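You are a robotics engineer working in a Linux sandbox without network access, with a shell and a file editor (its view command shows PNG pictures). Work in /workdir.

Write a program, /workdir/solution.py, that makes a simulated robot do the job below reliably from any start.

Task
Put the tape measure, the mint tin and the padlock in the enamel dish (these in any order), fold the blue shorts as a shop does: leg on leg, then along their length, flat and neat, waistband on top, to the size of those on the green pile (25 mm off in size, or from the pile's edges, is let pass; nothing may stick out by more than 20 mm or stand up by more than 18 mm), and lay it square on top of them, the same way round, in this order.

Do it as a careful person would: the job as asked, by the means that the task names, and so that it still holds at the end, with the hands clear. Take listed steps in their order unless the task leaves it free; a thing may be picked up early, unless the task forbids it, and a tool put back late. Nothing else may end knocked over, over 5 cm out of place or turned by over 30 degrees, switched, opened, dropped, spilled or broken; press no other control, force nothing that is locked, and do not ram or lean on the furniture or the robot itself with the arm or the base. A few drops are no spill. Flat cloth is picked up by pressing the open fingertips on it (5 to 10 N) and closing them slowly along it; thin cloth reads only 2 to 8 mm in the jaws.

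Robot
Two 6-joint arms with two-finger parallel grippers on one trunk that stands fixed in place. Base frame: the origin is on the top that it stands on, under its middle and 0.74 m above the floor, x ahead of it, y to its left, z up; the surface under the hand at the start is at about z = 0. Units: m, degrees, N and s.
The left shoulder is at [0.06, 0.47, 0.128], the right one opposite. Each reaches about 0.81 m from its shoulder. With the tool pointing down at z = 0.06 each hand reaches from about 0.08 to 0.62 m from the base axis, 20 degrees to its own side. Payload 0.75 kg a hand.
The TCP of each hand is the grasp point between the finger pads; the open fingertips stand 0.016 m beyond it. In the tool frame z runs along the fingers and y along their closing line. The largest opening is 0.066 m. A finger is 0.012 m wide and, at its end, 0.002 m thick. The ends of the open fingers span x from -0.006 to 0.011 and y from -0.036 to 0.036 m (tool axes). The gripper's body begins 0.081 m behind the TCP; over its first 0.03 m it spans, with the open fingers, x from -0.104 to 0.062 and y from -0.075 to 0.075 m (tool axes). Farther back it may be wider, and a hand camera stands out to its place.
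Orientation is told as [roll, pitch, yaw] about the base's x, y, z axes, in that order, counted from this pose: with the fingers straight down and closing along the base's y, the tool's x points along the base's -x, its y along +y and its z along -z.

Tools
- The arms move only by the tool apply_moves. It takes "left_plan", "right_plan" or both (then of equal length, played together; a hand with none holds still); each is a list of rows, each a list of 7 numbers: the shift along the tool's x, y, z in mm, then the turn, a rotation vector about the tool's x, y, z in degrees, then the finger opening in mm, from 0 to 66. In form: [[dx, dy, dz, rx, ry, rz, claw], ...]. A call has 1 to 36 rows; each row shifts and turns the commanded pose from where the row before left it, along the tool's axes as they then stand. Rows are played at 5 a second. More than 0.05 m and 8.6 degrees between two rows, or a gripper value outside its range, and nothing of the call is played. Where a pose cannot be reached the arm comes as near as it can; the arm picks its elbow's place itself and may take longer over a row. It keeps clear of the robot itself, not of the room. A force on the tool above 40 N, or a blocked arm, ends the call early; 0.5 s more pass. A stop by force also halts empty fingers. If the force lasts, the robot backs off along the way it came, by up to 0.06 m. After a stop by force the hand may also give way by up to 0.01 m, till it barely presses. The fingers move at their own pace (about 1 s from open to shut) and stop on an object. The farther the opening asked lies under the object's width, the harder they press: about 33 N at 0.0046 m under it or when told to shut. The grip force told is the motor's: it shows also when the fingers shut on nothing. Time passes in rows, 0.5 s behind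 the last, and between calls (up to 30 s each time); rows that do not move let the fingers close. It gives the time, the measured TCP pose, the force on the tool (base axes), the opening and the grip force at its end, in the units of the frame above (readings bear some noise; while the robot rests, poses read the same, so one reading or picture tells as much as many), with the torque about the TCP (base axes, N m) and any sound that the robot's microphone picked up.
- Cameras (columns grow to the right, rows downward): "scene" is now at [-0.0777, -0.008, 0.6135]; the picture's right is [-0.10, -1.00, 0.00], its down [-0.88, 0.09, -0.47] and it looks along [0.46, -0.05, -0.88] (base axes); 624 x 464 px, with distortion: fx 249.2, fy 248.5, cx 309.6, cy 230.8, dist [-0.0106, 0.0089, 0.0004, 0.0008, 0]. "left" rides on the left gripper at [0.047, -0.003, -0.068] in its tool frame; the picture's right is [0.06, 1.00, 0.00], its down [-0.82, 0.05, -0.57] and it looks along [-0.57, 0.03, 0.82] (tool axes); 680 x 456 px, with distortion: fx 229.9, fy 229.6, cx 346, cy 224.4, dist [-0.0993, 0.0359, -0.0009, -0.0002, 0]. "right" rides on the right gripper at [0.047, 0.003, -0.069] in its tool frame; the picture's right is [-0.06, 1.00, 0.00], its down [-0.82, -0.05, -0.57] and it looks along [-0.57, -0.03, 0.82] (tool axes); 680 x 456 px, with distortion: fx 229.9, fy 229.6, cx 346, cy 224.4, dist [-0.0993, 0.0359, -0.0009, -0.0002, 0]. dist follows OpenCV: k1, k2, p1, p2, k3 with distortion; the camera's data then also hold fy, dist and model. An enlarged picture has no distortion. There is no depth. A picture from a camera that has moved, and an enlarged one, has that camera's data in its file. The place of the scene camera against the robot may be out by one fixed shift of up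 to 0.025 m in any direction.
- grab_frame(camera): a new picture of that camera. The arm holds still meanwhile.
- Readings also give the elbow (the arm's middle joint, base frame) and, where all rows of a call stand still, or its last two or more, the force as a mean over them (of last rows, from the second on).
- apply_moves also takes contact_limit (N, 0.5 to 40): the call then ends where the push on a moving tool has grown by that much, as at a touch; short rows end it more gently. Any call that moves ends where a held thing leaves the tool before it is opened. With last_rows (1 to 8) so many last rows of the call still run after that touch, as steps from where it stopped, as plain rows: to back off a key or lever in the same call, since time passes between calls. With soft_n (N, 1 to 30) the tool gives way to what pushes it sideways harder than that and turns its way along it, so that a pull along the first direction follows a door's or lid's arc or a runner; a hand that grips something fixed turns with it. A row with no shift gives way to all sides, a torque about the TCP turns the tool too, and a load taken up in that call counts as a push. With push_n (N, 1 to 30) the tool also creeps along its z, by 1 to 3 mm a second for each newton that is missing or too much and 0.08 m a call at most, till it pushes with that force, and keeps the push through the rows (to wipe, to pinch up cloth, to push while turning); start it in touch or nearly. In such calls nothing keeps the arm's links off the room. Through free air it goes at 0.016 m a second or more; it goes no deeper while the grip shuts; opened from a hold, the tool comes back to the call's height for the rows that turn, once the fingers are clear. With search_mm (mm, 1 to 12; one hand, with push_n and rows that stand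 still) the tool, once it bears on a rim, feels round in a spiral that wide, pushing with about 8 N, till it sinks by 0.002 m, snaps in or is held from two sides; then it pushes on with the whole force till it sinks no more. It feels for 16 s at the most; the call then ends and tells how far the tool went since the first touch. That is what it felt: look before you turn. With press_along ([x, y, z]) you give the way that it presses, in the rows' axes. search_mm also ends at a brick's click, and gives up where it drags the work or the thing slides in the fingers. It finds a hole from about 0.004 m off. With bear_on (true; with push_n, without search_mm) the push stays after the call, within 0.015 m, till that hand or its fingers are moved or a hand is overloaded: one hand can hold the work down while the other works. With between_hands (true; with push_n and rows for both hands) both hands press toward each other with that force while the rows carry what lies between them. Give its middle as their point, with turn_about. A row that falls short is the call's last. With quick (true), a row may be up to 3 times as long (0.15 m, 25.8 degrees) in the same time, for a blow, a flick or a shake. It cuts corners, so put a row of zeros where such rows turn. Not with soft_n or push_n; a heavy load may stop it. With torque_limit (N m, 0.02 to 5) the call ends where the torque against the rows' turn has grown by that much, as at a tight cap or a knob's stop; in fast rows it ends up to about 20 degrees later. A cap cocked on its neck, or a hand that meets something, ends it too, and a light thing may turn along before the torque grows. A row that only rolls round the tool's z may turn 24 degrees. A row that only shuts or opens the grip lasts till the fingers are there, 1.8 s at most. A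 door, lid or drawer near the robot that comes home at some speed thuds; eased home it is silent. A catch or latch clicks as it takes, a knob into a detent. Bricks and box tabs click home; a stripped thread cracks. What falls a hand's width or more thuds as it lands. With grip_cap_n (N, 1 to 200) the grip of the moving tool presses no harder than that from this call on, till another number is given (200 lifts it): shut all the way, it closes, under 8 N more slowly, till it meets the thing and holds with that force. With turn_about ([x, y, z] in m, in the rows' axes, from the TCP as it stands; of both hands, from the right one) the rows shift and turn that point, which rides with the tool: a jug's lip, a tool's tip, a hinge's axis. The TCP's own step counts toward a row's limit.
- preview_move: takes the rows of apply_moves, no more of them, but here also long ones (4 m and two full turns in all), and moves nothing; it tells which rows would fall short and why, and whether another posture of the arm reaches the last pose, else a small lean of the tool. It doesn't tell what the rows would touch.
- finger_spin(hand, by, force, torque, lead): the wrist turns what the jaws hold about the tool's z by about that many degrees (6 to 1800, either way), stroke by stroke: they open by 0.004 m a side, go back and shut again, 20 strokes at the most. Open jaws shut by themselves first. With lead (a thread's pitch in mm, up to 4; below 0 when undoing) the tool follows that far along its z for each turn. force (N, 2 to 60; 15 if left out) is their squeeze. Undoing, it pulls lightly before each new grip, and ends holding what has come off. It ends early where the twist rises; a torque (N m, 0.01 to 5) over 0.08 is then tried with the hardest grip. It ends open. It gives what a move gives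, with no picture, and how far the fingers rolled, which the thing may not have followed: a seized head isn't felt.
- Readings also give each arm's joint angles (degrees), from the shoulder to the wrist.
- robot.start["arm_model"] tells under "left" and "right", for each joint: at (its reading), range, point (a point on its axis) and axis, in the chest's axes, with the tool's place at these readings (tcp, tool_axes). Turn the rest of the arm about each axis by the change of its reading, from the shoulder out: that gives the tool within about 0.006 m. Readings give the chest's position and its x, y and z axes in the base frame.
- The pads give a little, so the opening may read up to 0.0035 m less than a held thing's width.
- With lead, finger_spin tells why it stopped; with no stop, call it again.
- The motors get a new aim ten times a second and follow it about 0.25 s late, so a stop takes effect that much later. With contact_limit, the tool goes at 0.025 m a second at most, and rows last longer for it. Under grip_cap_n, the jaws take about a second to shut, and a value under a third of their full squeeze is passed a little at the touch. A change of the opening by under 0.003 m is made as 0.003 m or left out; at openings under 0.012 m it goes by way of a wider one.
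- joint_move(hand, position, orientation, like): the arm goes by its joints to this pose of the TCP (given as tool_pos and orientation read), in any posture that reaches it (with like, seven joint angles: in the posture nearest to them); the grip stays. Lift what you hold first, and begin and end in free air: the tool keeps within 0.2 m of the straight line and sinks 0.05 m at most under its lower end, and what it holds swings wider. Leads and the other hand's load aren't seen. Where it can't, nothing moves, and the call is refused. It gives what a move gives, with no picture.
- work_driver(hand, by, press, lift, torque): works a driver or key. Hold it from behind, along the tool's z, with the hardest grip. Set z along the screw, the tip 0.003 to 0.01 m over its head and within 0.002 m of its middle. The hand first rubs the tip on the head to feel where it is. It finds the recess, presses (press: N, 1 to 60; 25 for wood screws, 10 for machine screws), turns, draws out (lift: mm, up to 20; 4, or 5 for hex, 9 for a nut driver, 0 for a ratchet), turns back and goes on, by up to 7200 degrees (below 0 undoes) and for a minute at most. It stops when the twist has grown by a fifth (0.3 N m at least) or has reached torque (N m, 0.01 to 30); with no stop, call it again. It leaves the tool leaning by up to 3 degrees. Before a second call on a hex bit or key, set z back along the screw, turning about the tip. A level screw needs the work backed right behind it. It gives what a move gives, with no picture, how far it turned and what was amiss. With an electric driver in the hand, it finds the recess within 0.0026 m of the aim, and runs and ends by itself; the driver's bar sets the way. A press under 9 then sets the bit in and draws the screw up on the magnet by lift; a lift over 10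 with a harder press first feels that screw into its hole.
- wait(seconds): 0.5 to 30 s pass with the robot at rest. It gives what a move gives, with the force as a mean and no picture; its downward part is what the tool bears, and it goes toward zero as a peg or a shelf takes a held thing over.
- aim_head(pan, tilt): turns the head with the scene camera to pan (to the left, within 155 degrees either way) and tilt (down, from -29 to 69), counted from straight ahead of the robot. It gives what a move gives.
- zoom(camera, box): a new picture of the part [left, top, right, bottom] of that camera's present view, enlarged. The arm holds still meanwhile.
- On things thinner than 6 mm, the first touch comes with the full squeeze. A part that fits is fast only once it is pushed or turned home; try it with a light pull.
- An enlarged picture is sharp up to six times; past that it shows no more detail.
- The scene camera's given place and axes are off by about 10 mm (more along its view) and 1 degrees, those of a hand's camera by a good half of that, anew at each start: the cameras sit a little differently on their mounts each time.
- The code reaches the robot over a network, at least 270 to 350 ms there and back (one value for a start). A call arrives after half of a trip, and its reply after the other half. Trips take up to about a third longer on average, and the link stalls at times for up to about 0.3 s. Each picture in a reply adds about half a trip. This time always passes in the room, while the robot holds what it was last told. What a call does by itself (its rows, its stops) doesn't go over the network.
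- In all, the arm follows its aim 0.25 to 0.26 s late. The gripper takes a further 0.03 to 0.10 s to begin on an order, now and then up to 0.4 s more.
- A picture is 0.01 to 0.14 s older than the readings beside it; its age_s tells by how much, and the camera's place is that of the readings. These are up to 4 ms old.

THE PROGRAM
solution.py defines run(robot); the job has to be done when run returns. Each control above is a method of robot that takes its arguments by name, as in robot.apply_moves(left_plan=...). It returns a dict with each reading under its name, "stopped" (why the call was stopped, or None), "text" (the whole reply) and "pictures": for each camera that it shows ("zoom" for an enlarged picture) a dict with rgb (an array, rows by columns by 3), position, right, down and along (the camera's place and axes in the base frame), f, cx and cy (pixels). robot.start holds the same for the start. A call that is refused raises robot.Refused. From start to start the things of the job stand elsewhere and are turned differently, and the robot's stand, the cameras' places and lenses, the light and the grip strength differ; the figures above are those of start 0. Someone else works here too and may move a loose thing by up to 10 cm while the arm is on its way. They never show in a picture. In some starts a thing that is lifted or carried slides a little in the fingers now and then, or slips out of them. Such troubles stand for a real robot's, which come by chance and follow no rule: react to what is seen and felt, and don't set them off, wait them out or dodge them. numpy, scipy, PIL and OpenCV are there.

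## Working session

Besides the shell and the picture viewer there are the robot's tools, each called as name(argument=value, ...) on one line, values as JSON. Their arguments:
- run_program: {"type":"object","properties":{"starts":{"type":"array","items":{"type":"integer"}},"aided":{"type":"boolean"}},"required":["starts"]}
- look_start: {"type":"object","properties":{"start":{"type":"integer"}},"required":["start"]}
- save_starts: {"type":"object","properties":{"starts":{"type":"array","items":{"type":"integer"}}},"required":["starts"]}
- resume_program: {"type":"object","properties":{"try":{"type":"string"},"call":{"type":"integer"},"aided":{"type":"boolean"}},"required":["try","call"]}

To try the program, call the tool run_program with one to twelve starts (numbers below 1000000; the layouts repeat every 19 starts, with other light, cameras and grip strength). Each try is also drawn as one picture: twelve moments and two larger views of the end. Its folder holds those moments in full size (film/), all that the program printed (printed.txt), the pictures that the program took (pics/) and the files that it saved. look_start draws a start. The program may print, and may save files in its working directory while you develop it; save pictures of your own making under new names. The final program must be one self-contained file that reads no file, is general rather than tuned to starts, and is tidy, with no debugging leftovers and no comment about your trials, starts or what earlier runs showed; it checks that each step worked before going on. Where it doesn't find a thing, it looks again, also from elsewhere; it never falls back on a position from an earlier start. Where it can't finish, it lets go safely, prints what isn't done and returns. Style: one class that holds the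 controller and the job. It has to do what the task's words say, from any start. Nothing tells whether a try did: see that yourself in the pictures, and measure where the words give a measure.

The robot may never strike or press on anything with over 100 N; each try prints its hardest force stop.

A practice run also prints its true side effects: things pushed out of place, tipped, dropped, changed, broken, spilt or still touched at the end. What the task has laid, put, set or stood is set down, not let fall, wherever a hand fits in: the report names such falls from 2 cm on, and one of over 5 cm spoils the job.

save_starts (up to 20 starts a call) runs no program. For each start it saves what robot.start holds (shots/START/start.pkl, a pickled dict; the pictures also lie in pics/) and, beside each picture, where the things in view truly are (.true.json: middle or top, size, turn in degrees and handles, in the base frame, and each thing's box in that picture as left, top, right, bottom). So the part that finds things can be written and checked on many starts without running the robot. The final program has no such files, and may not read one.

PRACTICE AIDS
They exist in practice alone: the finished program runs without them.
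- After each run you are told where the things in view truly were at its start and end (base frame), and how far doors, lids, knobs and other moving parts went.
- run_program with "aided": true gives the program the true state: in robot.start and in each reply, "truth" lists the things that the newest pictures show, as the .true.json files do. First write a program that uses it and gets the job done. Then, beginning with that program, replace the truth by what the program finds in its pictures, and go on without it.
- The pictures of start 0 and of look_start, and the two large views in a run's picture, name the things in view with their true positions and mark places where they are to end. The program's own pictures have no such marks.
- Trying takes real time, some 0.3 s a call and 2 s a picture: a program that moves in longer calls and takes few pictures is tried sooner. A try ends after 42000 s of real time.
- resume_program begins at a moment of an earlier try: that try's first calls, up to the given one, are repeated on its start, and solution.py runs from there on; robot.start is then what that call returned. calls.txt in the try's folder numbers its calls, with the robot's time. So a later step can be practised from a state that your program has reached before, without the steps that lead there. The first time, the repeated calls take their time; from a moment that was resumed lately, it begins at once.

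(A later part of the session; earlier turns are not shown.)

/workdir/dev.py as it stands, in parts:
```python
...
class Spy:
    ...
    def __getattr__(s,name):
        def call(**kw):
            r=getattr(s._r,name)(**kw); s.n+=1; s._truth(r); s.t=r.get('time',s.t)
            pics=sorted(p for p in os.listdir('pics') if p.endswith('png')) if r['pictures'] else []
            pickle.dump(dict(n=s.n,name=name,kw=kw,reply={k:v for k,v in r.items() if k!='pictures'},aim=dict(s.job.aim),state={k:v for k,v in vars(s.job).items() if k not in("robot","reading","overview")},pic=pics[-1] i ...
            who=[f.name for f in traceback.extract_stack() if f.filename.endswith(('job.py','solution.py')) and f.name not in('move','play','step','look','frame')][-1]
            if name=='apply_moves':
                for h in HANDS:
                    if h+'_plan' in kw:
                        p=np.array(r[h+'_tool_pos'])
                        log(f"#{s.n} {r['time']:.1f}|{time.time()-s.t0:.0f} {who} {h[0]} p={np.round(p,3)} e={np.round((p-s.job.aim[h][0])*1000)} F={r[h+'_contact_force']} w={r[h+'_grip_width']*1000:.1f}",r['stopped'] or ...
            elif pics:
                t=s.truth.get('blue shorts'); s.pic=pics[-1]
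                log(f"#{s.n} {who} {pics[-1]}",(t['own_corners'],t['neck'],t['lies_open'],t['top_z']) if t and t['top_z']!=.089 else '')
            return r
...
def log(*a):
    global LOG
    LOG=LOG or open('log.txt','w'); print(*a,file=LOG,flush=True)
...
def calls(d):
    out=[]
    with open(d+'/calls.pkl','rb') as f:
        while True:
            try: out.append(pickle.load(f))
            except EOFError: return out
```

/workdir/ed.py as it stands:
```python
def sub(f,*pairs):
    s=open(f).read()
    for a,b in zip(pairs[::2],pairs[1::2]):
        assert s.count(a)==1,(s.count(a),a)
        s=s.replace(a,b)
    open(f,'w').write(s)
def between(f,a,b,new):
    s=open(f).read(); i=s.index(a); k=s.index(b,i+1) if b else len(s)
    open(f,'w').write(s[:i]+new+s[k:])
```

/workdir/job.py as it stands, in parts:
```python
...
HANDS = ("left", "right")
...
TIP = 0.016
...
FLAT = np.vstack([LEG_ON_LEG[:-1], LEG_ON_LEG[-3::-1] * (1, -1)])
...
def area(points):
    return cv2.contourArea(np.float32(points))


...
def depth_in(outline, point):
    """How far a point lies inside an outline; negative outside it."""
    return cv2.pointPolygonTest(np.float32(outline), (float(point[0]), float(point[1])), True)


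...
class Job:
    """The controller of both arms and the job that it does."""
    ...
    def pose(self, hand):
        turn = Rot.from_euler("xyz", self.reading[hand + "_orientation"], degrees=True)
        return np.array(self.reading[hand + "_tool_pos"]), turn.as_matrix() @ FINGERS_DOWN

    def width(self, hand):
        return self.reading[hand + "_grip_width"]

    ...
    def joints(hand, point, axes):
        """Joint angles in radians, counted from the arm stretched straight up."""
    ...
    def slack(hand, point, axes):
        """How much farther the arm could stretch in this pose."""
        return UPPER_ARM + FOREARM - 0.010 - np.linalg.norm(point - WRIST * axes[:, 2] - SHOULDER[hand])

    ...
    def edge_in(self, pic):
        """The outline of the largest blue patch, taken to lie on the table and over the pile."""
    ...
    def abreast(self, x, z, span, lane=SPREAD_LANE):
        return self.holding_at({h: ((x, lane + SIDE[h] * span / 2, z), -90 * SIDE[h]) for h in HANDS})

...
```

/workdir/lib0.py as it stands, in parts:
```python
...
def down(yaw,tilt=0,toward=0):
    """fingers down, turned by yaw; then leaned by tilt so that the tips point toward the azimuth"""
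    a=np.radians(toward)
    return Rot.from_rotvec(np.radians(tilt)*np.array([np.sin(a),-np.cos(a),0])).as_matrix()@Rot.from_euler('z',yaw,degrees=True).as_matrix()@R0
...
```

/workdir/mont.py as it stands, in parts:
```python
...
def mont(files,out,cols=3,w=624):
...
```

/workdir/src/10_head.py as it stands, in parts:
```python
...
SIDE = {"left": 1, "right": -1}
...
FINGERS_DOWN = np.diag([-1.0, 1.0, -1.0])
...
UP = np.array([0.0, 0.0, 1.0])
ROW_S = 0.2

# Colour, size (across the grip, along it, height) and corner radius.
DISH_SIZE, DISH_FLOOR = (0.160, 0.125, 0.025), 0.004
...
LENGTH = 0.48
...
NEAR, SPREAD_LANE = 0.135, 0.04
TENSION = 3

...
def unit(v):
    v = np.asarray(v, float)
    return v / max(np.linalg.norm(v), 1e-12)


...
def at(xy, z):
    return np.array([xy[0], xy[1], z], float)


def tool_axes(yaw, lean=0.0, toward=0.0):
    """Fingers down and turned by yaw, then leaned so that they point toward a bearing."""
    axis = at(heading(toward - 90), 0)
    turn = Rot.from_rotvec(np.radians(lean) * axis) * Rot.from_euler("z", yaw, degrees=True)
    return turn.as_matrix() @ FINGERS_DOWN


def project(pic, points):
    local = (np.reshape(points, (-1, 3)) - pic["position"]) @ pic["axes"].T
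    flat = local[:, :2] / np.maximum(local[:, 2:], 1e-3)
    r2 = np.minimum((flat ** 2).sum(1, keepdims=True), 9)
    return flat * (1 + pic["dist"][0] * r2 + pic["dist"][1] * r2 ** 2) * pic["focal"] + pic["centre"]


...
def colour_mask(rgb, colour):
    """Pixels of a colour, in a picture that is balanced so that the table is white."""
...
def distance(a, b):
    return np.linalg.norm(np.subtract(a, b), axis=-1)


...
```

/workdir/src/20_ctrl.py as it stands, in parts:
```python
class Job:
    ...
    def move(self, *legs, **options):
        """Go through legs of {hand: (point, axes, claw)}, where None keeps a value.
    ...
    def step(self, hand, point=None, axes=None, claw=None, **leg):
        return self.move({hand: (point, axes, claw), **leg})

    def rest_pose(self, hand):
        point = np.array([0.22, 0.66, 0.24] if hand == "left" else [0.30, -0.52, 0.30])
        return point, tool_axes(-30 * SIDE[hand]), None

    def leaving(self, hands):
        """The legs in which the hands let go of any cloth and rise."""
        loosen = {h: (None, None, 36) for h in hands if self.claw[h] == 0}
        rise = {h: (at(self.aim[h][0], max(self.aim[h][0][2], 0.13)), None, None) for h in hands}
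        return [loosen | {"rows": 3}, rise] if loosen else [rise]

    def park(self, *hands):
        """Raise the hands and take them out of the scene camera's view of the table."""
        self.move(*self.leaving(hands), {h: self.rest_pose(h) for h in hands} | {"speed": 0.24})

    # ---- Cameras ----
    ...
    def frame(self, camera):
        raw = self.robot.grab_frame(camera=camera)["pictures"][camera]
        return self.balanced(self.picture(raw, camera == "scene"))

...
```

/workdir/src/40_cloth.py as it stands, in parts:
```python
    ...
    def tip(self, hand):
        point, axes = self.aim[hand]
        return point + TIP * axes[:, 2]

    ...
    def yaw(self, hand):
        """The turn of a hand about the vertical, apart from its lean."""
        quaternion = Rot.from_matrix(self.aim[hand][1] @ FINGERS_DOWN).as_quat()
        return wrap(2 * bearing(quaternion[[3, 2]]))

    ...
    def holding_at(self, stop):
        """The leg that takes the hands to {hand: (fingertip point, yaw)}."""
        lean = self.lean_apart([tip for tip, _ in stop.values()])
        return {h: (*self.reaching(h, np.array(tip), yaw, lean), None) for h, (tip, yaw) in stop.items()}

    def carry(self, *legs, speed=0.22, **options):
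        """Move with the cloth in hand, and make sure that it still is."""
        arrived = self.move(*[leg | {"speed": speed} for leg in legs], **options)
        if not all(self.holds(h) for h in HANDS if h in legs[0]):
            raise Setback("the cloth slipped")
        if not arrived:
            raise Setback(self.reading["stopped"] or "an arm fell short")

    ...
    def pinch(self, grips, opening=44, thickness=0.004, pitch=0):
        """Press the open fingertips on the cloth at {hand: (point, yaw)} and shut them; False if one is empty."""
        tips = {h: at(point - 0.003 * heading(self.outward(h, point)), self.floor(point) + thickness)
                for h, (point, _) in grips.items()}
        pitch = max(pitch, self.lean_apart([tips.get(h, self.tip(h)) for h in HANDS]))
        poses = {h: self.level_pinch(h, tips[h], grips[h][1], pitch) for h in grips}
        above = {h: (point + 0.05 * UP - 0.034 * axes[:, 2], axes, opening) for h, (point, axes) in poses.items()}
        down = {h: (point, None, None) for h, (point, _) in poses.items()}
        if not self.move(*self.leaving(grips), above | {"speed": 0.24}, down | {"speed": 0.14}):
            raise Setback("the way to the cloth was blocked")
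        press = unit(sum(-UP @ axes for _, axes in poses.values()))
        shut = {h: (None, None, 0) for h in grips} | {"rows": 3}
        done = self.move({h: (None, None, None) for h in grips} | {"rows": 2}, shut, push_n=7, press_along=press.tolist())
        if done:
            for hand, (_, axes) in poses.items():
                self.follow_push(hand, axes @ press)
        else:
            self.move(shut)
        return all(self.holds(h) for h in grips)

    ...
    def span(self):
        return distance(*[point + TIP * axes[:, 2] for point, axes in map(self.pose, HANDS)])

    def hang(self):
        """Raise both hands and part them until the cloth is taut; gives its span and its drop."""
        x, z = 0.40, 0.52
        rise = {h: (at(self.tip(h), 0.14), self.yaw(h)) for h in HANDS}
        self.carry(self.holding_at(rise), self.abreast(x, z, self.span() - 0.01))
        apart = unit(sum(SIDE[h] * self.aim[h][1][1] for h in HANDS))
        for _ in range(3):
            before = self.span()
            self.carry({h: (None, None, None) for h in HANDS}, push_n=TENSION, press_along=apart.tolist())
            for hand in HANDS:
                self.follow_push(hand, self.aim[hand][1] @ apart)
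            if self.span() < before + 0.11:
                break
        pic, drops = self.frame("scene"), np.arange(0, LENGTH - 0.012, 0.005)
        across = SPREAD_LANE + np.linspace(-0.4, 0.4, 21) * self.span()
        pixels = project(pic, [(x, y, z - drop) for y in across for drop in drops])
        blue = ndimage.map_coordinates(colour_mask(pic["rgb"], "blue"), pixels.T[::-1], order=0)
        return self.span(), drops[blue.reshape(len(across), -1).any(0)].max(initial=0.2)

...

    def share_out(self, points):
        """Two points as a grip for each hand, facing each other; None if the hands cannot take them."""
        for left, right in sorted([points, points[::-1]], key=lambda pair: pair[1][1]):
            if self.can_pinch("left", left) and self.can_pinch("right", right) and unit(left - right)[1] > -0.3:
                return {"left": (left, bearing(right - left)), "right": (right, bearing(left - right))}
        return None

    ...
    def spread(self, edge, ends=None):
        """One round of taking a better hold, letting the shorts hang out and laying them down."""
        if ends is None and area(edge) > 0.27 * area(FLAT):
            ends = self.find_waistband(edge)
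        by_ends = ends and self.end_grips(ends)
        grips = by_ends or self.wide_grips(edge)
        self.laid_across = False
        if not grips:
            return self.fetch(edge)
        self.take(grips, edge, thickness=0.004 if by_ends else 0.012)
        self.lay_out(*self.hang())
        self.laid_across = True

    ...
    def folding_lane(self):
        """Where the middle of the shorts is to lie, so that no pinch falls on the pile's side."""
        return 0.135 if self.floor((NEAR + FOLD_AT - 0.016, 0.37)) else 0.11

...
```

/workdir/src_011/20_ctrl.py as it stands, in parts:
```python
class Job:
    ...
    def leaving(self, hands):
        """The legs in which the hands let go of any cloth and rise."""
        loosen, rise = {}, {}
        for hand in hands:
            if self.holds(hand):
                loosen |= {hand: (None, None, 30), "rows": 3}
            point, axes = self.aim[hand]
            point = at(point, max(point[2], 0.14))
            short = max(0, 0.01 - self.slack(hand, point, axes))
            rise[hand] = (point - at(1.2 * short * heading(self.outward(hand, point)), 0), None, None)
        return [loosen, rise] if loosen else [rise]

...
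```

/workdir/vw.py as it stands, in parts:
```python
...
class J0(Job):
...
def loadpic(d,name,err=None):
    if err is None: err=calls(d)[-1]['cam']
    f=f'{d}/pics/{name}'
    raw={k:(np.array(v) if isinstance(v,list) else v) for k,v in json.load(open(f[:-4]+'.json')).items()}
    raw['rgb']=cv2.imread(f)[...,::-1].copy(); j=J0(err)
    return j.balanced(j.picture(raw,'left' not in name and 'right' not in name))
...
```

run_program(starts=[43,45,48,51], aided=true)

```text
start 43: the program ran to its end; ended at 87 s after 29 calls; force stops 0; side effects: none; picture: runs/013_start43/film.png
truly, at the start (base frame, m): tape measure middle [0.393, -0.428, 0.01], turned -7.0 degrees; pocket dish top [0.26, -0.31, 0.004], turned 90.0 degrees; mint tin middle [0.418, -0.257, 0.009], turned 69.0 degrees; padlock middle [0.484, -0.143, 0.008], turned 164.0 degrees; blue shorts middle [0.337, 0.089, 0.029], its own corners (two of the hem, then the upper outer ends) [[0.418, 0.038, 0.008], [0.41, 0.155, 0.001], [0.26, 0.098, 0.002], [0.379, -0.001, 0.005]], the middle of its top edge [0.273, -0.007, 0.002], 20% lying open; enamel dish middle [0.26, -0.31, 0.013], turned 90.0 degrees
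truly, at the end (base frame, m): tape measure middle [0.393, -0.428, 0.01], turned -7.0 degrees; pocket dish top [0.26, -0.31, 0.004], turned 90.0 degrees; mint tin middle [0.418, -0.257, 0.009], turned 69.0 degrees; padlock middle [0.484, -0.143, 0.008], turned 164.0 degrees; blue shorts middle [0.337, 0.089, 0.029], its own corners (two of the hem, then the upper outer ends) [[0.418, 0.038, 0.008], [0.41, 0.155, 0.001], [0.26, 0.098, 0.002], [0.379, -0.001, 0.005]], the middle of its top edge [0.273, -0.007, 0.002], 20% lying open; folded green shorts middle [0.335, 0.604, 0.024], turned 98.0 degrees; folded green shorts middle [0.34, 0.613, 0.008], turned 95.0 degrees; enamel dish middle [0.26, -0.31, 0.013], turned 90.0 degrees

start 45: the program ran to its end; ended at 85 s after 29 calls; force stops 0; side effects: none; picture: runs/013_start45/film.png
truly, at the start (base frame, m): tape measure middle [0.567, -0.36, 0.01], turned -29.0 degrees; pocket dish top [0.38, -0.334, 0.004], turned -29.0 degrees; mint tin middle [0.529, -0.228, 0.009], turned 160.0 degrees; padlock middle [0.607, -0.278, 0.008], turned -13.0 degrees; blue shorts middle [0.337, 0.067, 0.029], its own corners (two of the hem, then the upper outer ends) [[0.395, -0.009, 0.008], [0.429, 0.102, 0.001], [0.269, 0.102, 0.002], [0.344, -0.032, 0.005]], the middle of its top edge [0.243, 0.0, 0.002], 20% lying open; enamel dish middle [0.38, -0.334, 0.013], turned -29.0 degrees; folded green shorts middle [0.347, 0.385, 0.024], turned 97.0 degrees; folded green shorts middle [0.352, 0.394, 0.008], turned 94.0 degrees
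truly, at the end (base frame, m): tape measure middle [0.567, -0.36, 0.01], turned -29.0 degrees; pocket dish top [0.38, -0.334, 0.004], turned -29.0 degrees; mint tin middle [0.529, -0.228, 0.009], turned 160.0 degrees; padlock middle [0.607, -0.278, 0.008], turned -13.0 degrees; blue shorts middle [0.337, 0.067, 0.029], its own corners (two of the hem, then the upper outer ends) [[0.395, -0.009, 0.008], [0.429, 0.102, 0.001], [0.269, 0.102, 0.002], [0.344, -0.032, 0.005]], the middle of its top edge [0.243, 0.0, 0.002], 20% lying open; enamel dish middle [0.38, -0.334, 0.013], turned -29.0 degrees; folded green shorts middle [0.347, 0.385, 0.024], turned 97.0 degrees; folded green shorts middle [0.352, 0.394, 0.008], turned 94.0 degrees

start 48: the program ran to its end; ended at 89 s after 28 calls; force stops 0; side effects: none; picture: runs/013_start48/film.png
truly, at the start (base frame, m): tape measure middle [0.528, -0.382, 0.01], turned 67.0 degrees; pocket dish top [0.392, -0.389, 0.004], turned 81.0 degrees; mint tin middle [0.421, -0.15, 0.009], turned -42.0 degrees; padlock middle [0.548, -0.252, 0.008], turned 18.0 degrees; blue shorts middle [0.404, 0.053, 0.029], its own corners (two of the hem, then the upper outer ends) [[0.456, -0.026, 0.008], [0.499, 0.083, 0.001], [0.339, 0.094, 0.002], [0.405, -0.046, 0.005]], the middle of its top edge [0.306, -0.007, 0.002], 20% lying open; enamel dish middle [0.392, -0.389, 0.013], turned 81.0 degrees
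truly, at the end (base frame, m): tape measure middle [0.528, -0.382, 0.01], turned 67.0 degrees; pocket dish top [0.392, -0.389, 0.004], turned 81.0 degrees; mint tin middle [0.421, -0.15, 0.009], turned -42.0 degrees; padlock middle [0.548, -0.252, 0.008], turned 18.0 degrees; blue shorts middle [0.404, 0.053, 0.029], its own corners (two of the hem, then the upper outer ends) [[0.456, -0.026, 0.008], [0.499, 0.083, 0.001], [0.339, 0.094, 0.002], [0.405, -0.046, 0.005]], the middle of its top edge [0.306, -0.007, 0.002], 20% lying open; enamel dish middle [0.392, -0.389, 0.013], turned 81.0 degrees; folded green shorts middle [0.362, 0.445, 0.024], turned 70.0 degrees; folded green shorts middle [0.361, 0.442, 0.008], turned 68.0 degrees

start 51: the program ran to its end; ended at 86 s after 29 calls; force stops 0; side effects: none; picture: runs/013_start51/film.png
truly, at the start (base frame, m): tape measure middle [0.498, -0.328, 0.01], turned -109.0 degrees; pocket dish top [0.26, -0.36, 0.004], turned 90.0 degrees; mint tin middle [0.267, -0.472, 0.009], turned 22.0 degrees; padlock middle [0.418, -0.266, 0.008], turned 136.0 degrees; blue shorts middle [0.337, 0.066, 0.029], its own corners (two of the hem, then the upper outer ends) [[0.393, -0.011, 0.008], [0.43, 0.1, 0.001], [0.27, 0.103, 0.002], [0.343, -0.033, 0.005]], the middle of its top edge [0.242, 0.001, 0.002], 20% lying open; folded green shorts middle [0.335, 0.487, 0.024], turned 108.0 degrees; folded green shorts middle [0.342, 0.489, 0.008], turned 105.0 degrees; enamel dish middle [0.26, -0.36, 0.013], turned 90.0 degrees
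truly, at the end (base frame, m): tape measure middle [0.498, -0.328, 0.01], turned -109.0 degrees; pocket dish top [0.26, -0.36, 0.004], turned 90.0 degrees; mint tin middle [0.267, -0.472, 0.009], turned 22.0 degrees; padlock middle [0.418, -0.266, 0.008], turned 136.0 degrees; blue shorts middle [0.337, 0.066, 0.029], its own corners (two of the hem, then the upper outer ends) [[0.393, -0.011, 0.008], [0.43, 0.1, 0.001], [0.27, 0.103, 0.002], [0.343, -0.033, 0.005]], the middle of its top edge [0.242, 0.001, 0.002], 20% lying open; folded green shorts middle [0.335, 0.487, 0.024], turned 108.0 degrees; folded green shorts middle [0.342, 0.489, 0.008], turned 105.0 degrees; enamel dish middle [0.26, -0.36, 0.013], turned 90.0 degrees
```

```bash
cd /workdir; grep "^@" runs/013_start43/log.txt | cut -c1-260; for s in 45 48 51; do echo == $s; grep "^@" runs/013_start$s/log.txt | grep -v -E "ready|near|home" | sed -E 's/\[\[.*\]\]//' | cut -c1-130; done
```

```text
@ ready 0 t 7.2 span 0.209 [[0.389, 0.158, 0.528], [0.391, -0.072, 0.526]] [2.6, -3.4] 
@ limit 3 t 9.0 span 0.225 [[0.391, 0.166, 0.528], [0.393, -0.079, 0.52]] [-0.2, -1.4] stopped in row 5 (left hand): the force on the tool changed by as much as was asked; the commanded pose now lies on the row's line, as far along as th
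@  again t 10.5 span 0.232 [[0.391, 0.17, 0.524], [0.393, -0.082, 0.519]] [2.5, -3.6] stopped in row 4 (right hand): the force on the tool changed by as much as was asked; the commanded pose now lies on the row's line, as far along as t
@ ready 0 t 14.8 span 0.198 [[0.389, 0.149, 0.528], [0.39, -0.07, 0.528]] [3.6, 0.1] 
@ limit 5 t 16.2 span 0.201 [[0.388, 0.15, 0.528], [0.389, -0.072, 0.528]] [1.1, -2.9] stopped in row 3 (right hand): the force on the tool changed by as much as was asked; the commanded pose now lies on the row's line, as far along as t
@  again t 17.9 span 0.216 [[0.39, 0.158, 0.528], [0.39, -0.078, 0.528]] [3.4, -4.4] stopped in row 4 (right hand): the force on the tool changed by as much as was asked; the commanded pose now lies on the row's line, as far along as t
@ ready 0 t 22.1 span 0.200 [[0.391, 0.151, 0.528], [0.392, -0.069, 0.525]] [3.2, -3.0] 
@ limit 7 t 24.1 span 0.226 [[0.392, 0.162, 0.525], [0.391, -0.084, 0.527]] [1.2, -1.4] stopped in row 6 (right hand): the force on the tool changed by as much as was asked; the commanded pose now lies on the row's line, as far along as t
@  again t 26.1 span 0.251 [[0.391, 0.175, 0.524], [0.393, -0.095, 0.521]] [2.8, -1.6] stopped in row 6 (left hand): the force on the tool changed by as much as was asked; the commanded pose now lies on the row's line, as far along as th
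@ ready 0.016 t 30.4 span 0.190 [[0.391, 0.145, 0.529], [0.388, -0.065, 0.521]] [-0.6, -0.2] 
@ limit 3 t 31.7 span 0.194 [[0.39, 0.146, 0.529], [0.39, -0.068, 0.522]] [3.0, -4.4] stopped in row 2 (right hand): the force on the tool changed by as much as was asked; the commanded pose now lies on the row's line, as far along as t
@  again t 33.1 span 0.197 [[0.39, 0.147, 0.529], [0.39, -0.07, 0.524]] [2.9, -4.1] stopped in row 2 (left hand): the force on the tool changed by as much as was asked; the commanded pose now lies on the row's line, as far along as th
@ ready 0.016 t 37.3 span 0.191 [[0.392, 0.145, 0.527], [0.392, -0.066, 0.524]] [-2.7, 4.2] 
@ limit 5 t 39.0 span 0.211 [[0.395, 0.156, 0.524], [0.392, -0.075, 0.52]] [3.5, -3.3] stopped in row 4 (left hand): the force on the tool changed by as much as was asked; the commanded pose now lies on the row's line, as far along as th
@  again t 40.5 span 0.216 [[0.394, 0.158, 0.524], [0.393, -0.078, 0.52]] [3.5, -4.0] stopped in row 3 (right hand): the force on the tool changed by as much as was asked; the commanded pose now lies on the row's line, as far along as t
@ ready 0.016 t 44.8 span 0.192 [[0.39, 0.148, 0.526], [0.39, -0.065, 0.525]] [2.6, 3.0] 
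@ limit 7 t 47.6 span 0.266 [[0.39, 0.182, 0.529], [0.392, -0.103, 0.523]] [3.0, -2.1] stopped in row 10 (left hand): the force on the tool changed by as much as was asked; the commanded pose now lies on the row's line, as far along as t
@  again t 49.8 span 0.302 [[0.391, 0.199, 0.529], [0.394, -0.121, 0.522]] [3.0, -0.7] stopped in row 7 (left hand): the force on the tool changed by as much as was asked; the commanded pose now lies on the row's line, as far along as th
@ ready 0 t 54.1 span 0.199 [[0.391, 0.149, 0.53], [0.392, -0.07, 0.522]] [3.0, -4.0] 
@ push 2 t 58.2 span 0.229 [[0.385, 0.164, 0.526], [0.389, -0.085, 0.513]] [-2.2, 3.8] 
@ near t 61.5 span 0.248 [[0.142, 0.171, 0.15], [0.142, -0.086, 0.144]] [-0.7, 0.0] 
@ home left[-49.3, -20.2, 0.0, 110.0, -0.3, 91.9, -79.8] t 65.0 span 0.748 [[0.22, 0.658, 0.232], [0.142, -0.086, 0.143]] [0.0, -0.7] 
@ home right[-11.4, -19.0, 0.0, 97.4, -0.1, 103.5, -41.5] t 67.8 span 1.181 [[0.22, 0.658, 0.232], [0.301, -0.519, 0.292]] [-0.8, 0.4] 
@ ready 0 t 73.3 span 0.196 [[0.394, 0.148, 0.522], [0.395, -0.068, 0.515]] [3.7, -3.5] 
@ push 5 t 77.1 span 0.276 [[0.381, 0.187, 0.518], [0.389, -0.108, 0.502]] [-2.4, 3.5] 
@ near t 80.4 span 0.255 [[0.138, 0.173, 0.147], [0.14, -0.09, 0.144]] [-0.4, 0.3] 
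@ home left[-49.5, -20.1, 0.0, 110.0, -0.1, 91.9, -79.6] t 83.9 span 0.753 [[0.22, 0.658, 0.231], [0.14, -0.091, 0.143]] [0.0, -0.2] 
@ home right[-11.4, -19.2, 0.0, 97.6, 0.0, 103.3, -41.8] t 86.7 span 1.181 [[0.22, 0.658, 0.232], [0.301, -0.519, 0.292]] [-0.9, 0.1] 
== 45
@ limit 3 t 8.4 span 0.211  [2.7, -3.9] stopped in row 3 (left hand): the force on the tool changed by as much as was asked; the c
@  again t 9.8 span 0.219  [3.2, -4.7] stopped in row 3 (right hand): the force on the tool changed by as much as was asked; the c
@ limit 5 t 16.4 span 0.241  [-0.5, -3.2] stopped in row 7 (right hand): the force on the tool changed by as much as was asked; th
@  again t 18.1 span 0.251  [1.3, -3.3] stopped in row 4 (right hand): the force on the tool changed by as much as was asked; the 
@ limit 7 t 23.8 span 0.204  [2.9, -4.2] stopped in row 3 (right hand): the force on the tool changed by as much as was asked; the
@  again t 25.5 span 0.217  [2.0, -3.6] stopped in row 4 (left hand): the force on the tool changed by as much as was asked; the c
@ limit 3 t 31.1 span 0.199  [-0.2, -0.9] stopped in row 3 (left hand): the force on the tool changed by as much as was asked; the
@  again t 32.4 span 0.200  [2.8, 0.2] stopped in row 2 (right hand): the force on the tool changed by as much as was asked; the c
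@ limit 5 t 38.0 span 0.195  [2.9, -4.5] stopped in row 2 (right hand): the force on the tool changed by as much as was asked; the
@  again t 40.1 span 0.229  [-1.9, -0.3] stopped in row 6 (right hand): the force on the tool changed by as much as was asked; the
@ limit 7 t 45.9 span 0.199  [-1.0, 0.4] stopped in row 3 (right hand): the force on the tool changed by as much as was asked; the
@  again t 48.0 span 0.232  [-0.2, -3.1] stopped in row 7 (right hand): the force on the tool changed by as much as was asked; the
@ push 2 t 56.3 span 0.228  [-3.2, 4.3] 
@ push 5 t 75.2 span 0.278  [-2.6, 3.6] 
== 48
@ limit 3 t 8.8 span 0.220  [-2.1, -3.8] stopped in row 5 (left hand): the force on the tool changed by as much as was asked; the 
@  again t 10.2 span 0.226  [4.1, -3.3] stopped in row 3 (right hand): the force on the tool changed by as much as was asked; the 
@ limit 5 t 16.0 span 0.206  [4.0, -3.0] stopped in row 3 (right hand): the force on the tool changed by as much as was asked; the
@  again t 17.7 span 0.218  [3.0, -3.5] stopped in row 4 (right hand): the force on the tool changed by as much as was asked; the 
@ limit 7 t 23.9 span 0.210  [3.9, -3.7] stopped in row 4 (left hand): the force on the tool changed by as much as was asked; the 
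@  again t 25.6 span 0.218  [2.7, -3.3] stopped in row 4 (right hand): the force on the tool changed by as much as was asked; the 
@ limit 3 t 31.7 span 0.206  [3.8, -0.4] stopped in row 4 (right hand): the force on the tool changed by as much as was asked; the
@  again t 33.1 span 0.207  [2.8, 2.1] stopped in row 3 (left hand): the force on the tool changed by as much as was asked; the co
@ limit 5 t 38.8 span 0.195  [3.4, 0.8] stopped in row 2 (right hand): the force on the tool changed by as much as was asked; the 
@  again t 40.3 span 0.205  [4.2, -2.6] stopped in row 3 (left hand): the force on the tool changed by as much as was asked; the c
@ limit 7 t 51.5 span 0.488  [-0.3, 1.8] 
@ push 2 t 60.1 span 0.228  [-4.0, 3.8] 
@ push 5 t 79.2 span 0.276  [-2.6, 4.1] 
== 51
@ limit 3 t 9.1 span 0.217  [0.0, -3.5] stopped in row 5 (right hand): the force on the tool changed by as much as was asked; the 
@  again t 10.9 span 0.231  [0.3, -3.8] stopped in row 5 (left hand): the force on the tool changed by as much as was asked; the c
@ limit 5 t 16.8 span 0.202  [-1.2, -4.1] stopped in row 3 (right hand): the force on the tool changed by as much as was asked; th
@  again t 18.3 span 0.209  [3.1, -4.6] stopped in row 3 (right hand): the force on the tool changed by as much as was asked; the 
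@ limit 7 t 24.4 span 0.213  [-0.2, -3.4] stopped in row 5 (right hand): the force on the tool changed by as much as was asked; th
@  again t 25.9 span 0.215  [-1.6, -4.4] stopped in row 3 (right hand): the force on the tool changed by as much as was asked; the
@ limit 3 t 31.8 span 0.200  [1.2, -1.5] stopped in row 3 (right hand): the force on the tool changed by as much as was asked; the
@  again t 33.1 span 0.200  [2.5, -1.8] stopped in row 2 (right hand): the force on the tool changed by as much as was asked; the 
@ limit 5 t 38.7 span 0.197  [2.9, -2.8] stopped in row 3 (left hand): the force on the tool changed by as much as was asked; the 
@  again t 40.2 span 0.202  [3.4, -4.7] stopped in row 3 (right hand): the force on the tool changed by as much as was asked; the 
@ limit 7 t 47.0 span 0.248  [2.8, -1.4] stopped in row 8 (right hand): the force on the tool changed by as much as was asked; the
@  again t 49.2 span 0.280  [-0.6, -1.0] stopped in row 7 (right hand): the force on the tool changed by as much as was asked; the
@ push 2 t 57.4 span 0.230  [-3.9, 4.6] 
@ push 5 t 76.5 span 0.281  [-2.9, 3.4] 
```

```bash
cd /workdir; export OMP_NUM_THREADS=1
cat > t_k.py <<'EOF'
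from dev import *
import glob
def jac(h,p,R):
    q=Job.joints(h,p,R); M=np.zeros((6,6))
    for i in range(3):
        d=np.eye(3)[i]*1e-5
        M[:,i]=(Job.joints(h,p+d,R)-q)/1e-5; M[:,3+i]=(Job.joints(h,p,Rot.from_rotvec(d).as_matrix()@R)-q)/1e-5
    return np.linalg.inv(M)
if __name__=='__main__':
    D=[];T=[]; j=Job.__new__(Job)
    for d in sorted(glob.glob('runs/012_*')):
        for c in calls(d):
            if c['name']!='apply_moves': continue
            if c['kw'].get('push_n') or c['reply']['stopped']: break
            j.reading=c['reply']
            for h in HANDS:
                if h+'_plan' in c['kw']:
                    p,R=j.pose(h)
                    if Job.slack(h,p,R)<.02: continue
                    D.append(Job.joints(h,p,R)-Job.joints(h,*c['aim'][h])); T.append(jac(h,p,R).T@np.r_[j.reading[h+'_contact_force'],j.reading[h+'_torque']])
    D=np.array(D);T=np.array(T);K=[]
    for i in range(6):
        k=np.polyfit(T[:,i],D[:,i],1); K.append(1/k[0]); print(i,'K',round(1/k[0],1),'off',round(k[1],4),'sd',D[:,i].std().round(4),'res',(D[:,i]-np.polyval(k,T[:,i])).std().round(4),'tau sd',T[:,i].std().round(2))
    for x,z,s,l in [(.4,.52,.34,.04),(.4,.52,.6,.04),(.61,.5,.34,.12),(.48,.43,.34,.12),(.35,.26,.34,.12),(.225,.1,.34,.12),(.135,.004,.34,.12)]:
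        leg=j.abreast(x,z,s,l); print(x,z,s,[(round(1000*(lambda J:J@np.diag(1/np.abs(K))@J.T)(jac(h,*leg[h][:2]))[1,1],2),round(np.degrees(np.arccos(-leg[h][1][2,2])))) for h in HANDS],'mm/N, lean')
EOF
python3 t_k.py
cat > t_pinch.py <<'EOF'
from vw import *
import re,sys
rows=[]
for d in sorted(glob.glob(f'runs/{sys.argv[1]}_*')):
    C=calls(d); L=open(d+'/log.txt').read(); Z={int(n):p for n,p in re.findall(r'#(\d+) survey (\d+_zoom.png)',L)}
    j=J0(C[-1]['cam']); j.pile=C[-1]['state']['pile']; edge=None
    for i,c in enumerate(C):
        if c['n'] in Z: edge=j.edge_in(loadpic(d,Z[c['n']],j.camera_error))
        if c['kw'].get('push_n')==7:
            k=i+1 if c['reply']['stopped'] else i
            for h in HANDS:
                if h+'_plan' not in c['kw']: continue
                j.reading=C[k]['reply']; p,R=j.pose(h); t=p+TIP*R[:,2]; w=j.width(h)*1000; op=C[i-1]['reply'][h+'_grip_width']
                nxt=next((x for x in C[k+1:] if x['name']=='apply_moves' and x['reply'][h+'_tool_pos'][2]>.09),None)
                w2=nxt['reply'][h+'_grip_width']*1000 if nxt and w>.3 else -1
                f=sorted(depth_in(edge,t+s*op/2*R[:,1])*1000 for s in(-1,1))
                rows.append((w>.3 and w2>.3,d[-2:],c['n'],h[0],round(area(edge)/area(FLAT),2),round(op*1000),round(depth_in(edge,t)*1000),round(f[0]),round(f[1]),round(t[0],2),round(t[2]*1000),round(w,1),round(w2,1)))
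print('ok start n hand area open depth f1 f2 x z w w_lifted')
for r in rows:
    if not r[0]: print(*r)
A=np.array([[r[0],*r[4:]] for r in rows],float); print(len(A),A[:,0].mean())
for lo,hi in((-20,10),(10,15),(15,20),(20,27),(27,60)):
    for name,m in(('near',A[:,6]<.4),('far',A[:,6]>=.4)):
        m=m&(A[:,3]>=lo)&(A[:,3]<hi); print(lo,hi,name,m.sum(),int(A[m,0].sum()),end=' | ')
    print()
EOF
python3 t_pinch.py 012
```

```text
0 K 163.1 off -0.0007 sd 0.0068 res 0.0067 tau sd 0.22
1 K 317.4 off 0.0026 sd 0.0095 res 0.0091 tau sd 0.82
2 K 96.2 off 0.0001 sd 0.0135 res 0.0101 tau sd 0.86
3 K 112.5 off -0.001 sd 0.0114 res 0.0113 tau sd 0.11
4 K -1743.5 off 0.0034 sd 0.0074 res 0.0074 tau sd 0.48
5 K 10.3 off 0.0002 sd 0.0105 res 0.0096 tau sd 0.04
0.4 0.52 0.34 [(1.13, 51), (1.16, 57)] mm/N, lean
0.4 0.52 0.6 [(1.05, 45), (1.1, 48)] mm/N, lean
0.61 0.5 0.34 [(2.04, 69), (2.03, 96)] mm/N, lean
0.48 0.43 0.34 [(1.39, 33), (1.35, 57)] mm/N, lean
0.35 0.26 0.34 [(0.86, 0), (0.73, 9)] mm/N, lean
0.225 0.1 0.34 [(0.88, 0), (0.9, 0)] mm/N, lean
0.135 0.004 0.34 [(1.63, 0), (1.41, 0)] mm/N, lean
ok start n hand area open depth f1 f2 x z w w_lifted
False 38 72 r 0.22 45 21 8 27 0.44 7 0.0 -1
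False 38 86 l 0.38 42 23 2 44 0.55 6 0.0 -1
False 38 100 l 0.4 42 22 4 22 0.5 1 0.0 -1
False 38 100 r 0.4 42 24 3 23 0.19 2 4.9 0.0
False 38 110 r 0.41 45 29 6 17 0.19 1 0.0 -1
False 39 77 l 0.22 44 34 13 39 0.43 6 6.1 0.0
False 39 77 r 0.22 44 32 19 30 0.43 3 0.0 -1
False 39 85 r 0.21 45 25 17 25 0.44 3 0.0 -1
False 42 95 r 0.22 44 25 8 25 0.51 3 0.0 -1
False 42 97 r 0.22 56 35 18 28 0.5 7 0.0 -1
False 43 70 r 0.22 44 26 12 28 0.43 -1 0.0 -1
False 47 72 r 0.21 44 21 13 14 0.36 11 7.8 0.0
False 47 93 r 0.36 45 24 4 43 0.47 9 8.3 0.0
False 47 113 l 0.36 43 31 16 22 0.22 4 5.1 0.0
False 47 113 r 0.36 42 20 0 18 0.49 1 0.0 -1
False 48 70 l 0.22 44 28 15 19 0.46 5 0.0 -1
False 48 84 l 0.36 42 21 10 22 0.48 1 0.0 -1
False 48 86 l 0.36 56 32 17 29 0.47 3 0.0 -1
False 50 81 r 0.32 45 17 3 33 0.43 2 0.0 -1
False 51 83 l 0.21 44 28 14 19 0.38 1 0.0 -1
False 52 107 l 0.62 45 27 16 22 0.25 2 0.0 -1
False 52 122 l 0.69 45 28 9 28 0.58 3 0.0 -1
False 54 83 r 0.37 45 15 -5 35 0.47 4 2.2 0.0
122 0.8114754098360656
-20 10 near 2 2 | -20 10 far 1 1 | 
10 15 near 4 4 | 10 15 far 3 3 | 
15 20 near 6 6 | 15 20 far 7 5 | 
20 27 near 23 21 | 20 27 far 22 13 | 
27 60 near 24 20 | 27 60 far 30 24 | 
```

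```bash
cd /workdir; export OMP_NUM_THREADS=1; cat mont.py | head -20; cat > pick.py <<'EOF'
"""dev: montage of given calls' pictures: pick.py out cols w run start#call ..."""
import sys,re,cv2,numpy as np
from mont import mont
out,cols,w,run=sys.argv[1:5]; ims=[]
for a in sys.argv[5:]:
    s,n=a.split('#'); d=f'runs/{run}_start{s}'
    m=re.search(rf'^#{n} (\w+) (\d+_\w+.png)',open(d+'/log.txt').read(),re.M); im=cv2.imread(f'{d}/pics/{m[2]}')
    if m[1]=='hang' and 'scene' in m[2]: im=im[:300,110:510]
    im=np.clip(im*(210/np.percentile(im,90)),0,255).astype(np.uint8); k=min(640/im.shape[1],480/im.shape[0]); im=cv2.resize(im,None,fx=k,fy=k,interpolation=cv2.INTER_AREA if k<1 else cv2.INTER_CUBIC)
    o=np.zeros((480,640,3),np.uint8); o[:im.shape[0],:im.shape[1]]=im[:480,:640]; cv2.putText(o,a,(4,22),0,.8,(0,0,255),2); ims.append(o)
mont(ims,out,int(cols),int(w))
EOF
python3 pick.py v/a.png 3 560 012 50#114 50#123 50#127 46#150 52#116 43#105
```

```text
import sys,cv2,numpy as np
def mont(files,out,cols=3,w=624):
    ims=[]
    for f in files:
        im=cv2.imread(f) if isinstance(f,str) else f
        s=w/im.shape[1]
        im=cv2.resize(im,(w,int(im.shape[0]*s)),interpolation=cv2.INTER_AREA if s<1 else cv2.INTER_CUBIC)
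        if isinstance(f,str): cv2.putText(im,'/'.join(f.replace('/pics','').split('/')[-2:])[:-4],(4,14),0,0.45,(0,0,255),1)
        ims.append(im)
    h=max(i.shape[0] for i in ims)
    ims=[cv2.copyMakeBorder(i,0,h-i.shape[0],0,0,0) for i in ims]
    while len(ims)%cols: ims.append(ims[0]*0)
    cv2.imwrite(out,np.vstack([np.hstack(ims[i:i+cols]) for i in range(0,len(ims),cols)]))
if __name__=='__main__':
    mont(sys.argv[4:],sys.argv[1],int(sys.argv[2]),int(sys.argv[3]))
```

View /workdir/v/a.png

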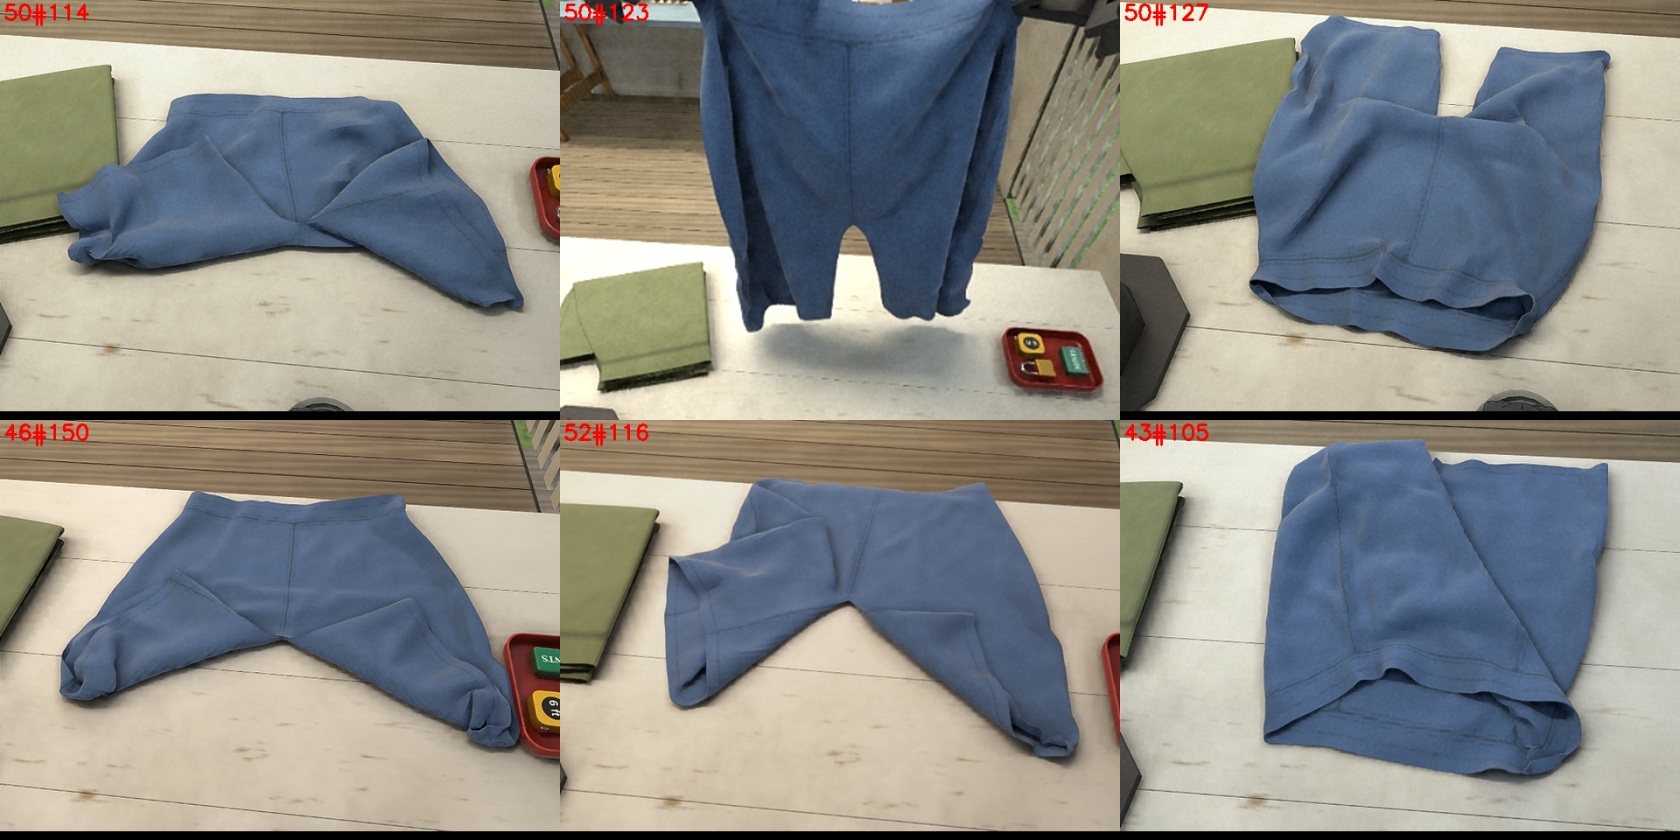

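```bash
cd /workdir; export OMP_NUM_THREADS=1
cat sim/e2.py; grep -n "def __init__" -A6 sim/cloth.py | head -20
python3 - <<'EOF'
from ed import *
sub('src/20_ctrl.py',
'''        return [loosen | {"rows": 3}, rise] if loosen else [rise]''','''        return [loosen, rise] if loosen else [rise]''',
'''        return point, tool_axes(-30 * SIDE[hand]), None
''','''        return point, tool_axes(-30 * SIDE[hand])
''',
'''        self.move(*self.leaving(hands), {h: self.rest_pose(h) for h in hands} | {"speed": 0.24})
''','''        self.move(*self.leaving(hands))
        for hand in hands:
            point, axes = self.rest_pose(hand)
            turn = Rot.from_matrix(axes @ FINGERS_DOWN).as_euler("xyz", degrees=True)
            try:
                self.reading = self.robot.joint_move(hand=hand, position=point.tolist(), orientation=turn.tolist(),
                                                     like=REST_POSTURE[hand])
                self.aim[hand] = self.pose(hand) if self.reading["stopped"] else (point, axes)
            except self.robot.Refused:
                self.step(hand, point, axes)
''')
sub('src/10_head.py','ROW_S = 0.2\n','ROW_S = 0.2\nREST_POSTURE = {"left": [-49, -20, 0, 110, 0, 92, -80], "right": [-11, -19, 0, 97, 0, 103, -42]}\n','TENSION = 3','TENSION, WIDEST = 7, 0.56')
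f='src/40_cloth.py'
sub(f,'''        shut = {h: (None, None, 0) for h in grips} | {"rows": 3}
''','''        shut = {h: (None, None, 0) for h in grips}
''')
between(f,'    def hang(self):','    def share_out','''    def stretch(self, *legs, tension=TENSION):
        """Carry the cloth while the hands creep apart until it is taut."""
        turns = [(h, leg[h][1]) for leg in legs for h in HANDS]
        apart = unit(sum(SIDE[h] * axes[1] for h, axes in turns))
        self.carry(*legs, push_n=tension, press_along=apart.tolist())
        for hand in HANDS:
            self.aim[hand] = (self.pose(hand)[0] + (0, 0.006 * SIDE[hand], 0.005), self.aim[hand][1])

    def hang(self):
        """Raise both hands and part them until the cloth is taut; gives how far it hangs down."""
        x, z = 0.40, 0.52
        rise = {h: (at(self.tip(h), 0.14), self.yaw(h)) for h in HANDS}
        self.carry(self.holding_at(rise), self.abreast(x, z, self.span()))
        for rows in (6, 12, 12, 12, 12):
            before = self.span()
            self.stretch(self.abreast(x, z, before) | {"rows": rows})
            if not before + 0.006 * rows + 0.012 < self.span() < WIDEST - 0.06:
                break
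        pic, drops = self.frame("scene"), np.arange(0, LENGTH - 0.012, 0.005)
        across = SPREAD_LANE + np.linspace(-0.4, 0.4, 21) * self.span()
        pixels = project(pic, [(x, y, z - drop) for y in across for drop in drops])
        blue = ndimage.map_coordinates(colour_mask(pic["rgb"], "blue"), pixels.T[::-1], order=0)
        return drops[blue.reshape(len(across), -1).any(0)].max(initial=0.2)

    def lay_out(self, drop):
        """Sweep the hanging cloth onto the table, drawing it toward the robot."""
        span, near = min(self.span(), WIDEST), np.clip(0.52 - drop, 0.11, 0.18)
        far = min(0.61, near + drop + 0.16)
        route = [(far, drop + 0.03), (far - 0.05, drop - 0.01), (far - 0.13, drop - 0.04), (near + 0.09, 0.10), (near, 0.015)]
        self.carry(*[self.abreast(x, z, span) for x, z in route])
        self.park(*HANDS)

    def lay_flat(self):
        """Lower the shorts by the waist behind the table and draw them over its edge, which opens the legs."""
        span, lane, edge = self.span(), self.folding_lane(), self.far_edge
        self.carry(self.abreast(0.68, 0.50, span - 0.02, 0), self.abreast(edge + 0.10, 0.30, span - 0.02, 0),
                   self.abreast(edge + 0.06, 0.07, span - 0.01, lane))
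        self.stretch(*[self.abreast(x, z, span, lane) for x, z in COMB(edge)])
        self.carry(*[self.abreast(x, z, self.span(), lane) for x, z in [(NEAR + 0.08, 0.11), (NEAR, 0.004)]])
        self.park(*HANDS)

''')
sub(f,'''        return distance(*[point + TIP * axes[:, 2] for point, axes in map(self.pose, HANDS)])''','''        return distance(*map(self.tip, HANDS))''',
'''        self.lay_out(*self.hang())
''','''        drop = self.hang()
        if by_ends and 0.28 < self.span() < 0.41 and drop > 0.42:
            self.lay_flat()
        else:
            self.lay_out(drop)
''')
sub('src/10_head.py','TENSION, WIDEST = 7, 0.56\n','TENSION, WIDEST = 7, 0.56\nCOMB = lambda edge: [(edge - 0.05, 0.04), (edge - 0.16, 0.10), (0.32, 0.18)]\n')
EOF
sh build.sh
```

```text
from fake import *
from multiprocessing import Pool
def run(a):
    kw,slack=a; L=LAY[9]; c=Cloth(**kw); c.scene(.9,(5,5,0),(5,-5,0)); c.flat((.52,.02),180); H=Hands(c); ims=[]
    H.grab('l',c.point(-.172,.02)[:2],.015); H.grab('r',c.point(.172,.02)[:2],.015); S=H.p['l'][0][1]-H.p['r'][0][1]-slack
    def go(x,z,lane=0,span=S,v=.22,T=0): H.go(v,T,l=(x,lane+span/2,z,0,-90),r=(x,lane-span/2,z,0,-90))
    go(.4,.52,0,.29); go(.4,.52,0,.29,T=1); c.scene(L['far'],tuple(L['pile']),tuple(L['dish'])); go(.4,.52,0,T=1); go(.4,.52,0,T=1)
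    ims.append(np.clip(view(c,(-.08,0,.61),(.4,0,.3),.85,(400,300))*1.7,0,255).astype(np.uint8))
    for x,z in[(.62,.495),(.57,.455),(.49,.425),(.225,.1),(.135,.012)]: go(x,z,.1)
    H.drop(); H.go(T=1); ims.append(view(c,at=(.36,.1,0),span=.85,size=(400,300))); cv2.putText(ims[0],str(a),(3,14),0,.55,(0,0,255),1); return ims
if __name__=='__main__':
    mont(sum(Pool(2).map(run,[(kw,s) for kw in(dict(soft=.3,sub=5,c=.016),dict(soft=1,sub=6,c=.016),dict(soft=.1,sub=6,c=.02)) for s in(.05,0)],1),[]),'/workdir/v/a.png',4,360)
125:    def __init__(s,h=.019,c=.02,seam=0,mu=.6,mut=.5,drag=1.5,thick=.002,soft=.06,sub=4):
126-        s.soft,s.sub=soft,sub
127-        P,T=mesh(h); s.uv=P[:,:2]; s.layer=P[:,2]; s.T=i32(T); s.n=len(P); s.h=h; s.mu,s.mut,s.drag,s.thick=mu,mut,drag,thick
128-        opp={}
129-        for a,b,d in T: opp[a,b]=d; opp[b,d]=a; opp[d,a]=b
130-        E=sorted({(min(k),max(k)) for k in opp}); s.E=i32(np.random.default_rng(0).permutation(E)); s.L0=f32(np.linalg.norm(s.uv[s.E[:,0]]-s.uv[s.E[:,1]],axis=1))
131-        s.H=i32([(opp[a,b],opp[b,a],a,b) for a,b in E if (a,b) in opp and (b,a) in opp]); U=s.uv[s.H]
--
202:    def __init__(s,c): s.c=c; s.p={}
203-    def grab(s,k,xy,r=.017):
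204-        d=np.linalg.norm(s.c.x[:,:len(xy)]-xy,axis=1); ids=np.nonzero(d<max(r,d.min()+.003))[0]; s.p[k]=(np.array([*xy[:2],s.c.x[ids,2].min()],float),np.zeros(3)); s.c.grab(k,s.p[k][0],np.eye(3),ids)
205-    def drop(s,*ks):
206-        for k in ks or list(s.p): s.c.drop(k); s.p.pop(k)
207-    def go(s,speed=.2,T=0,**to):
208-        from scipy.spatial.transform import Rotation as Rot
```

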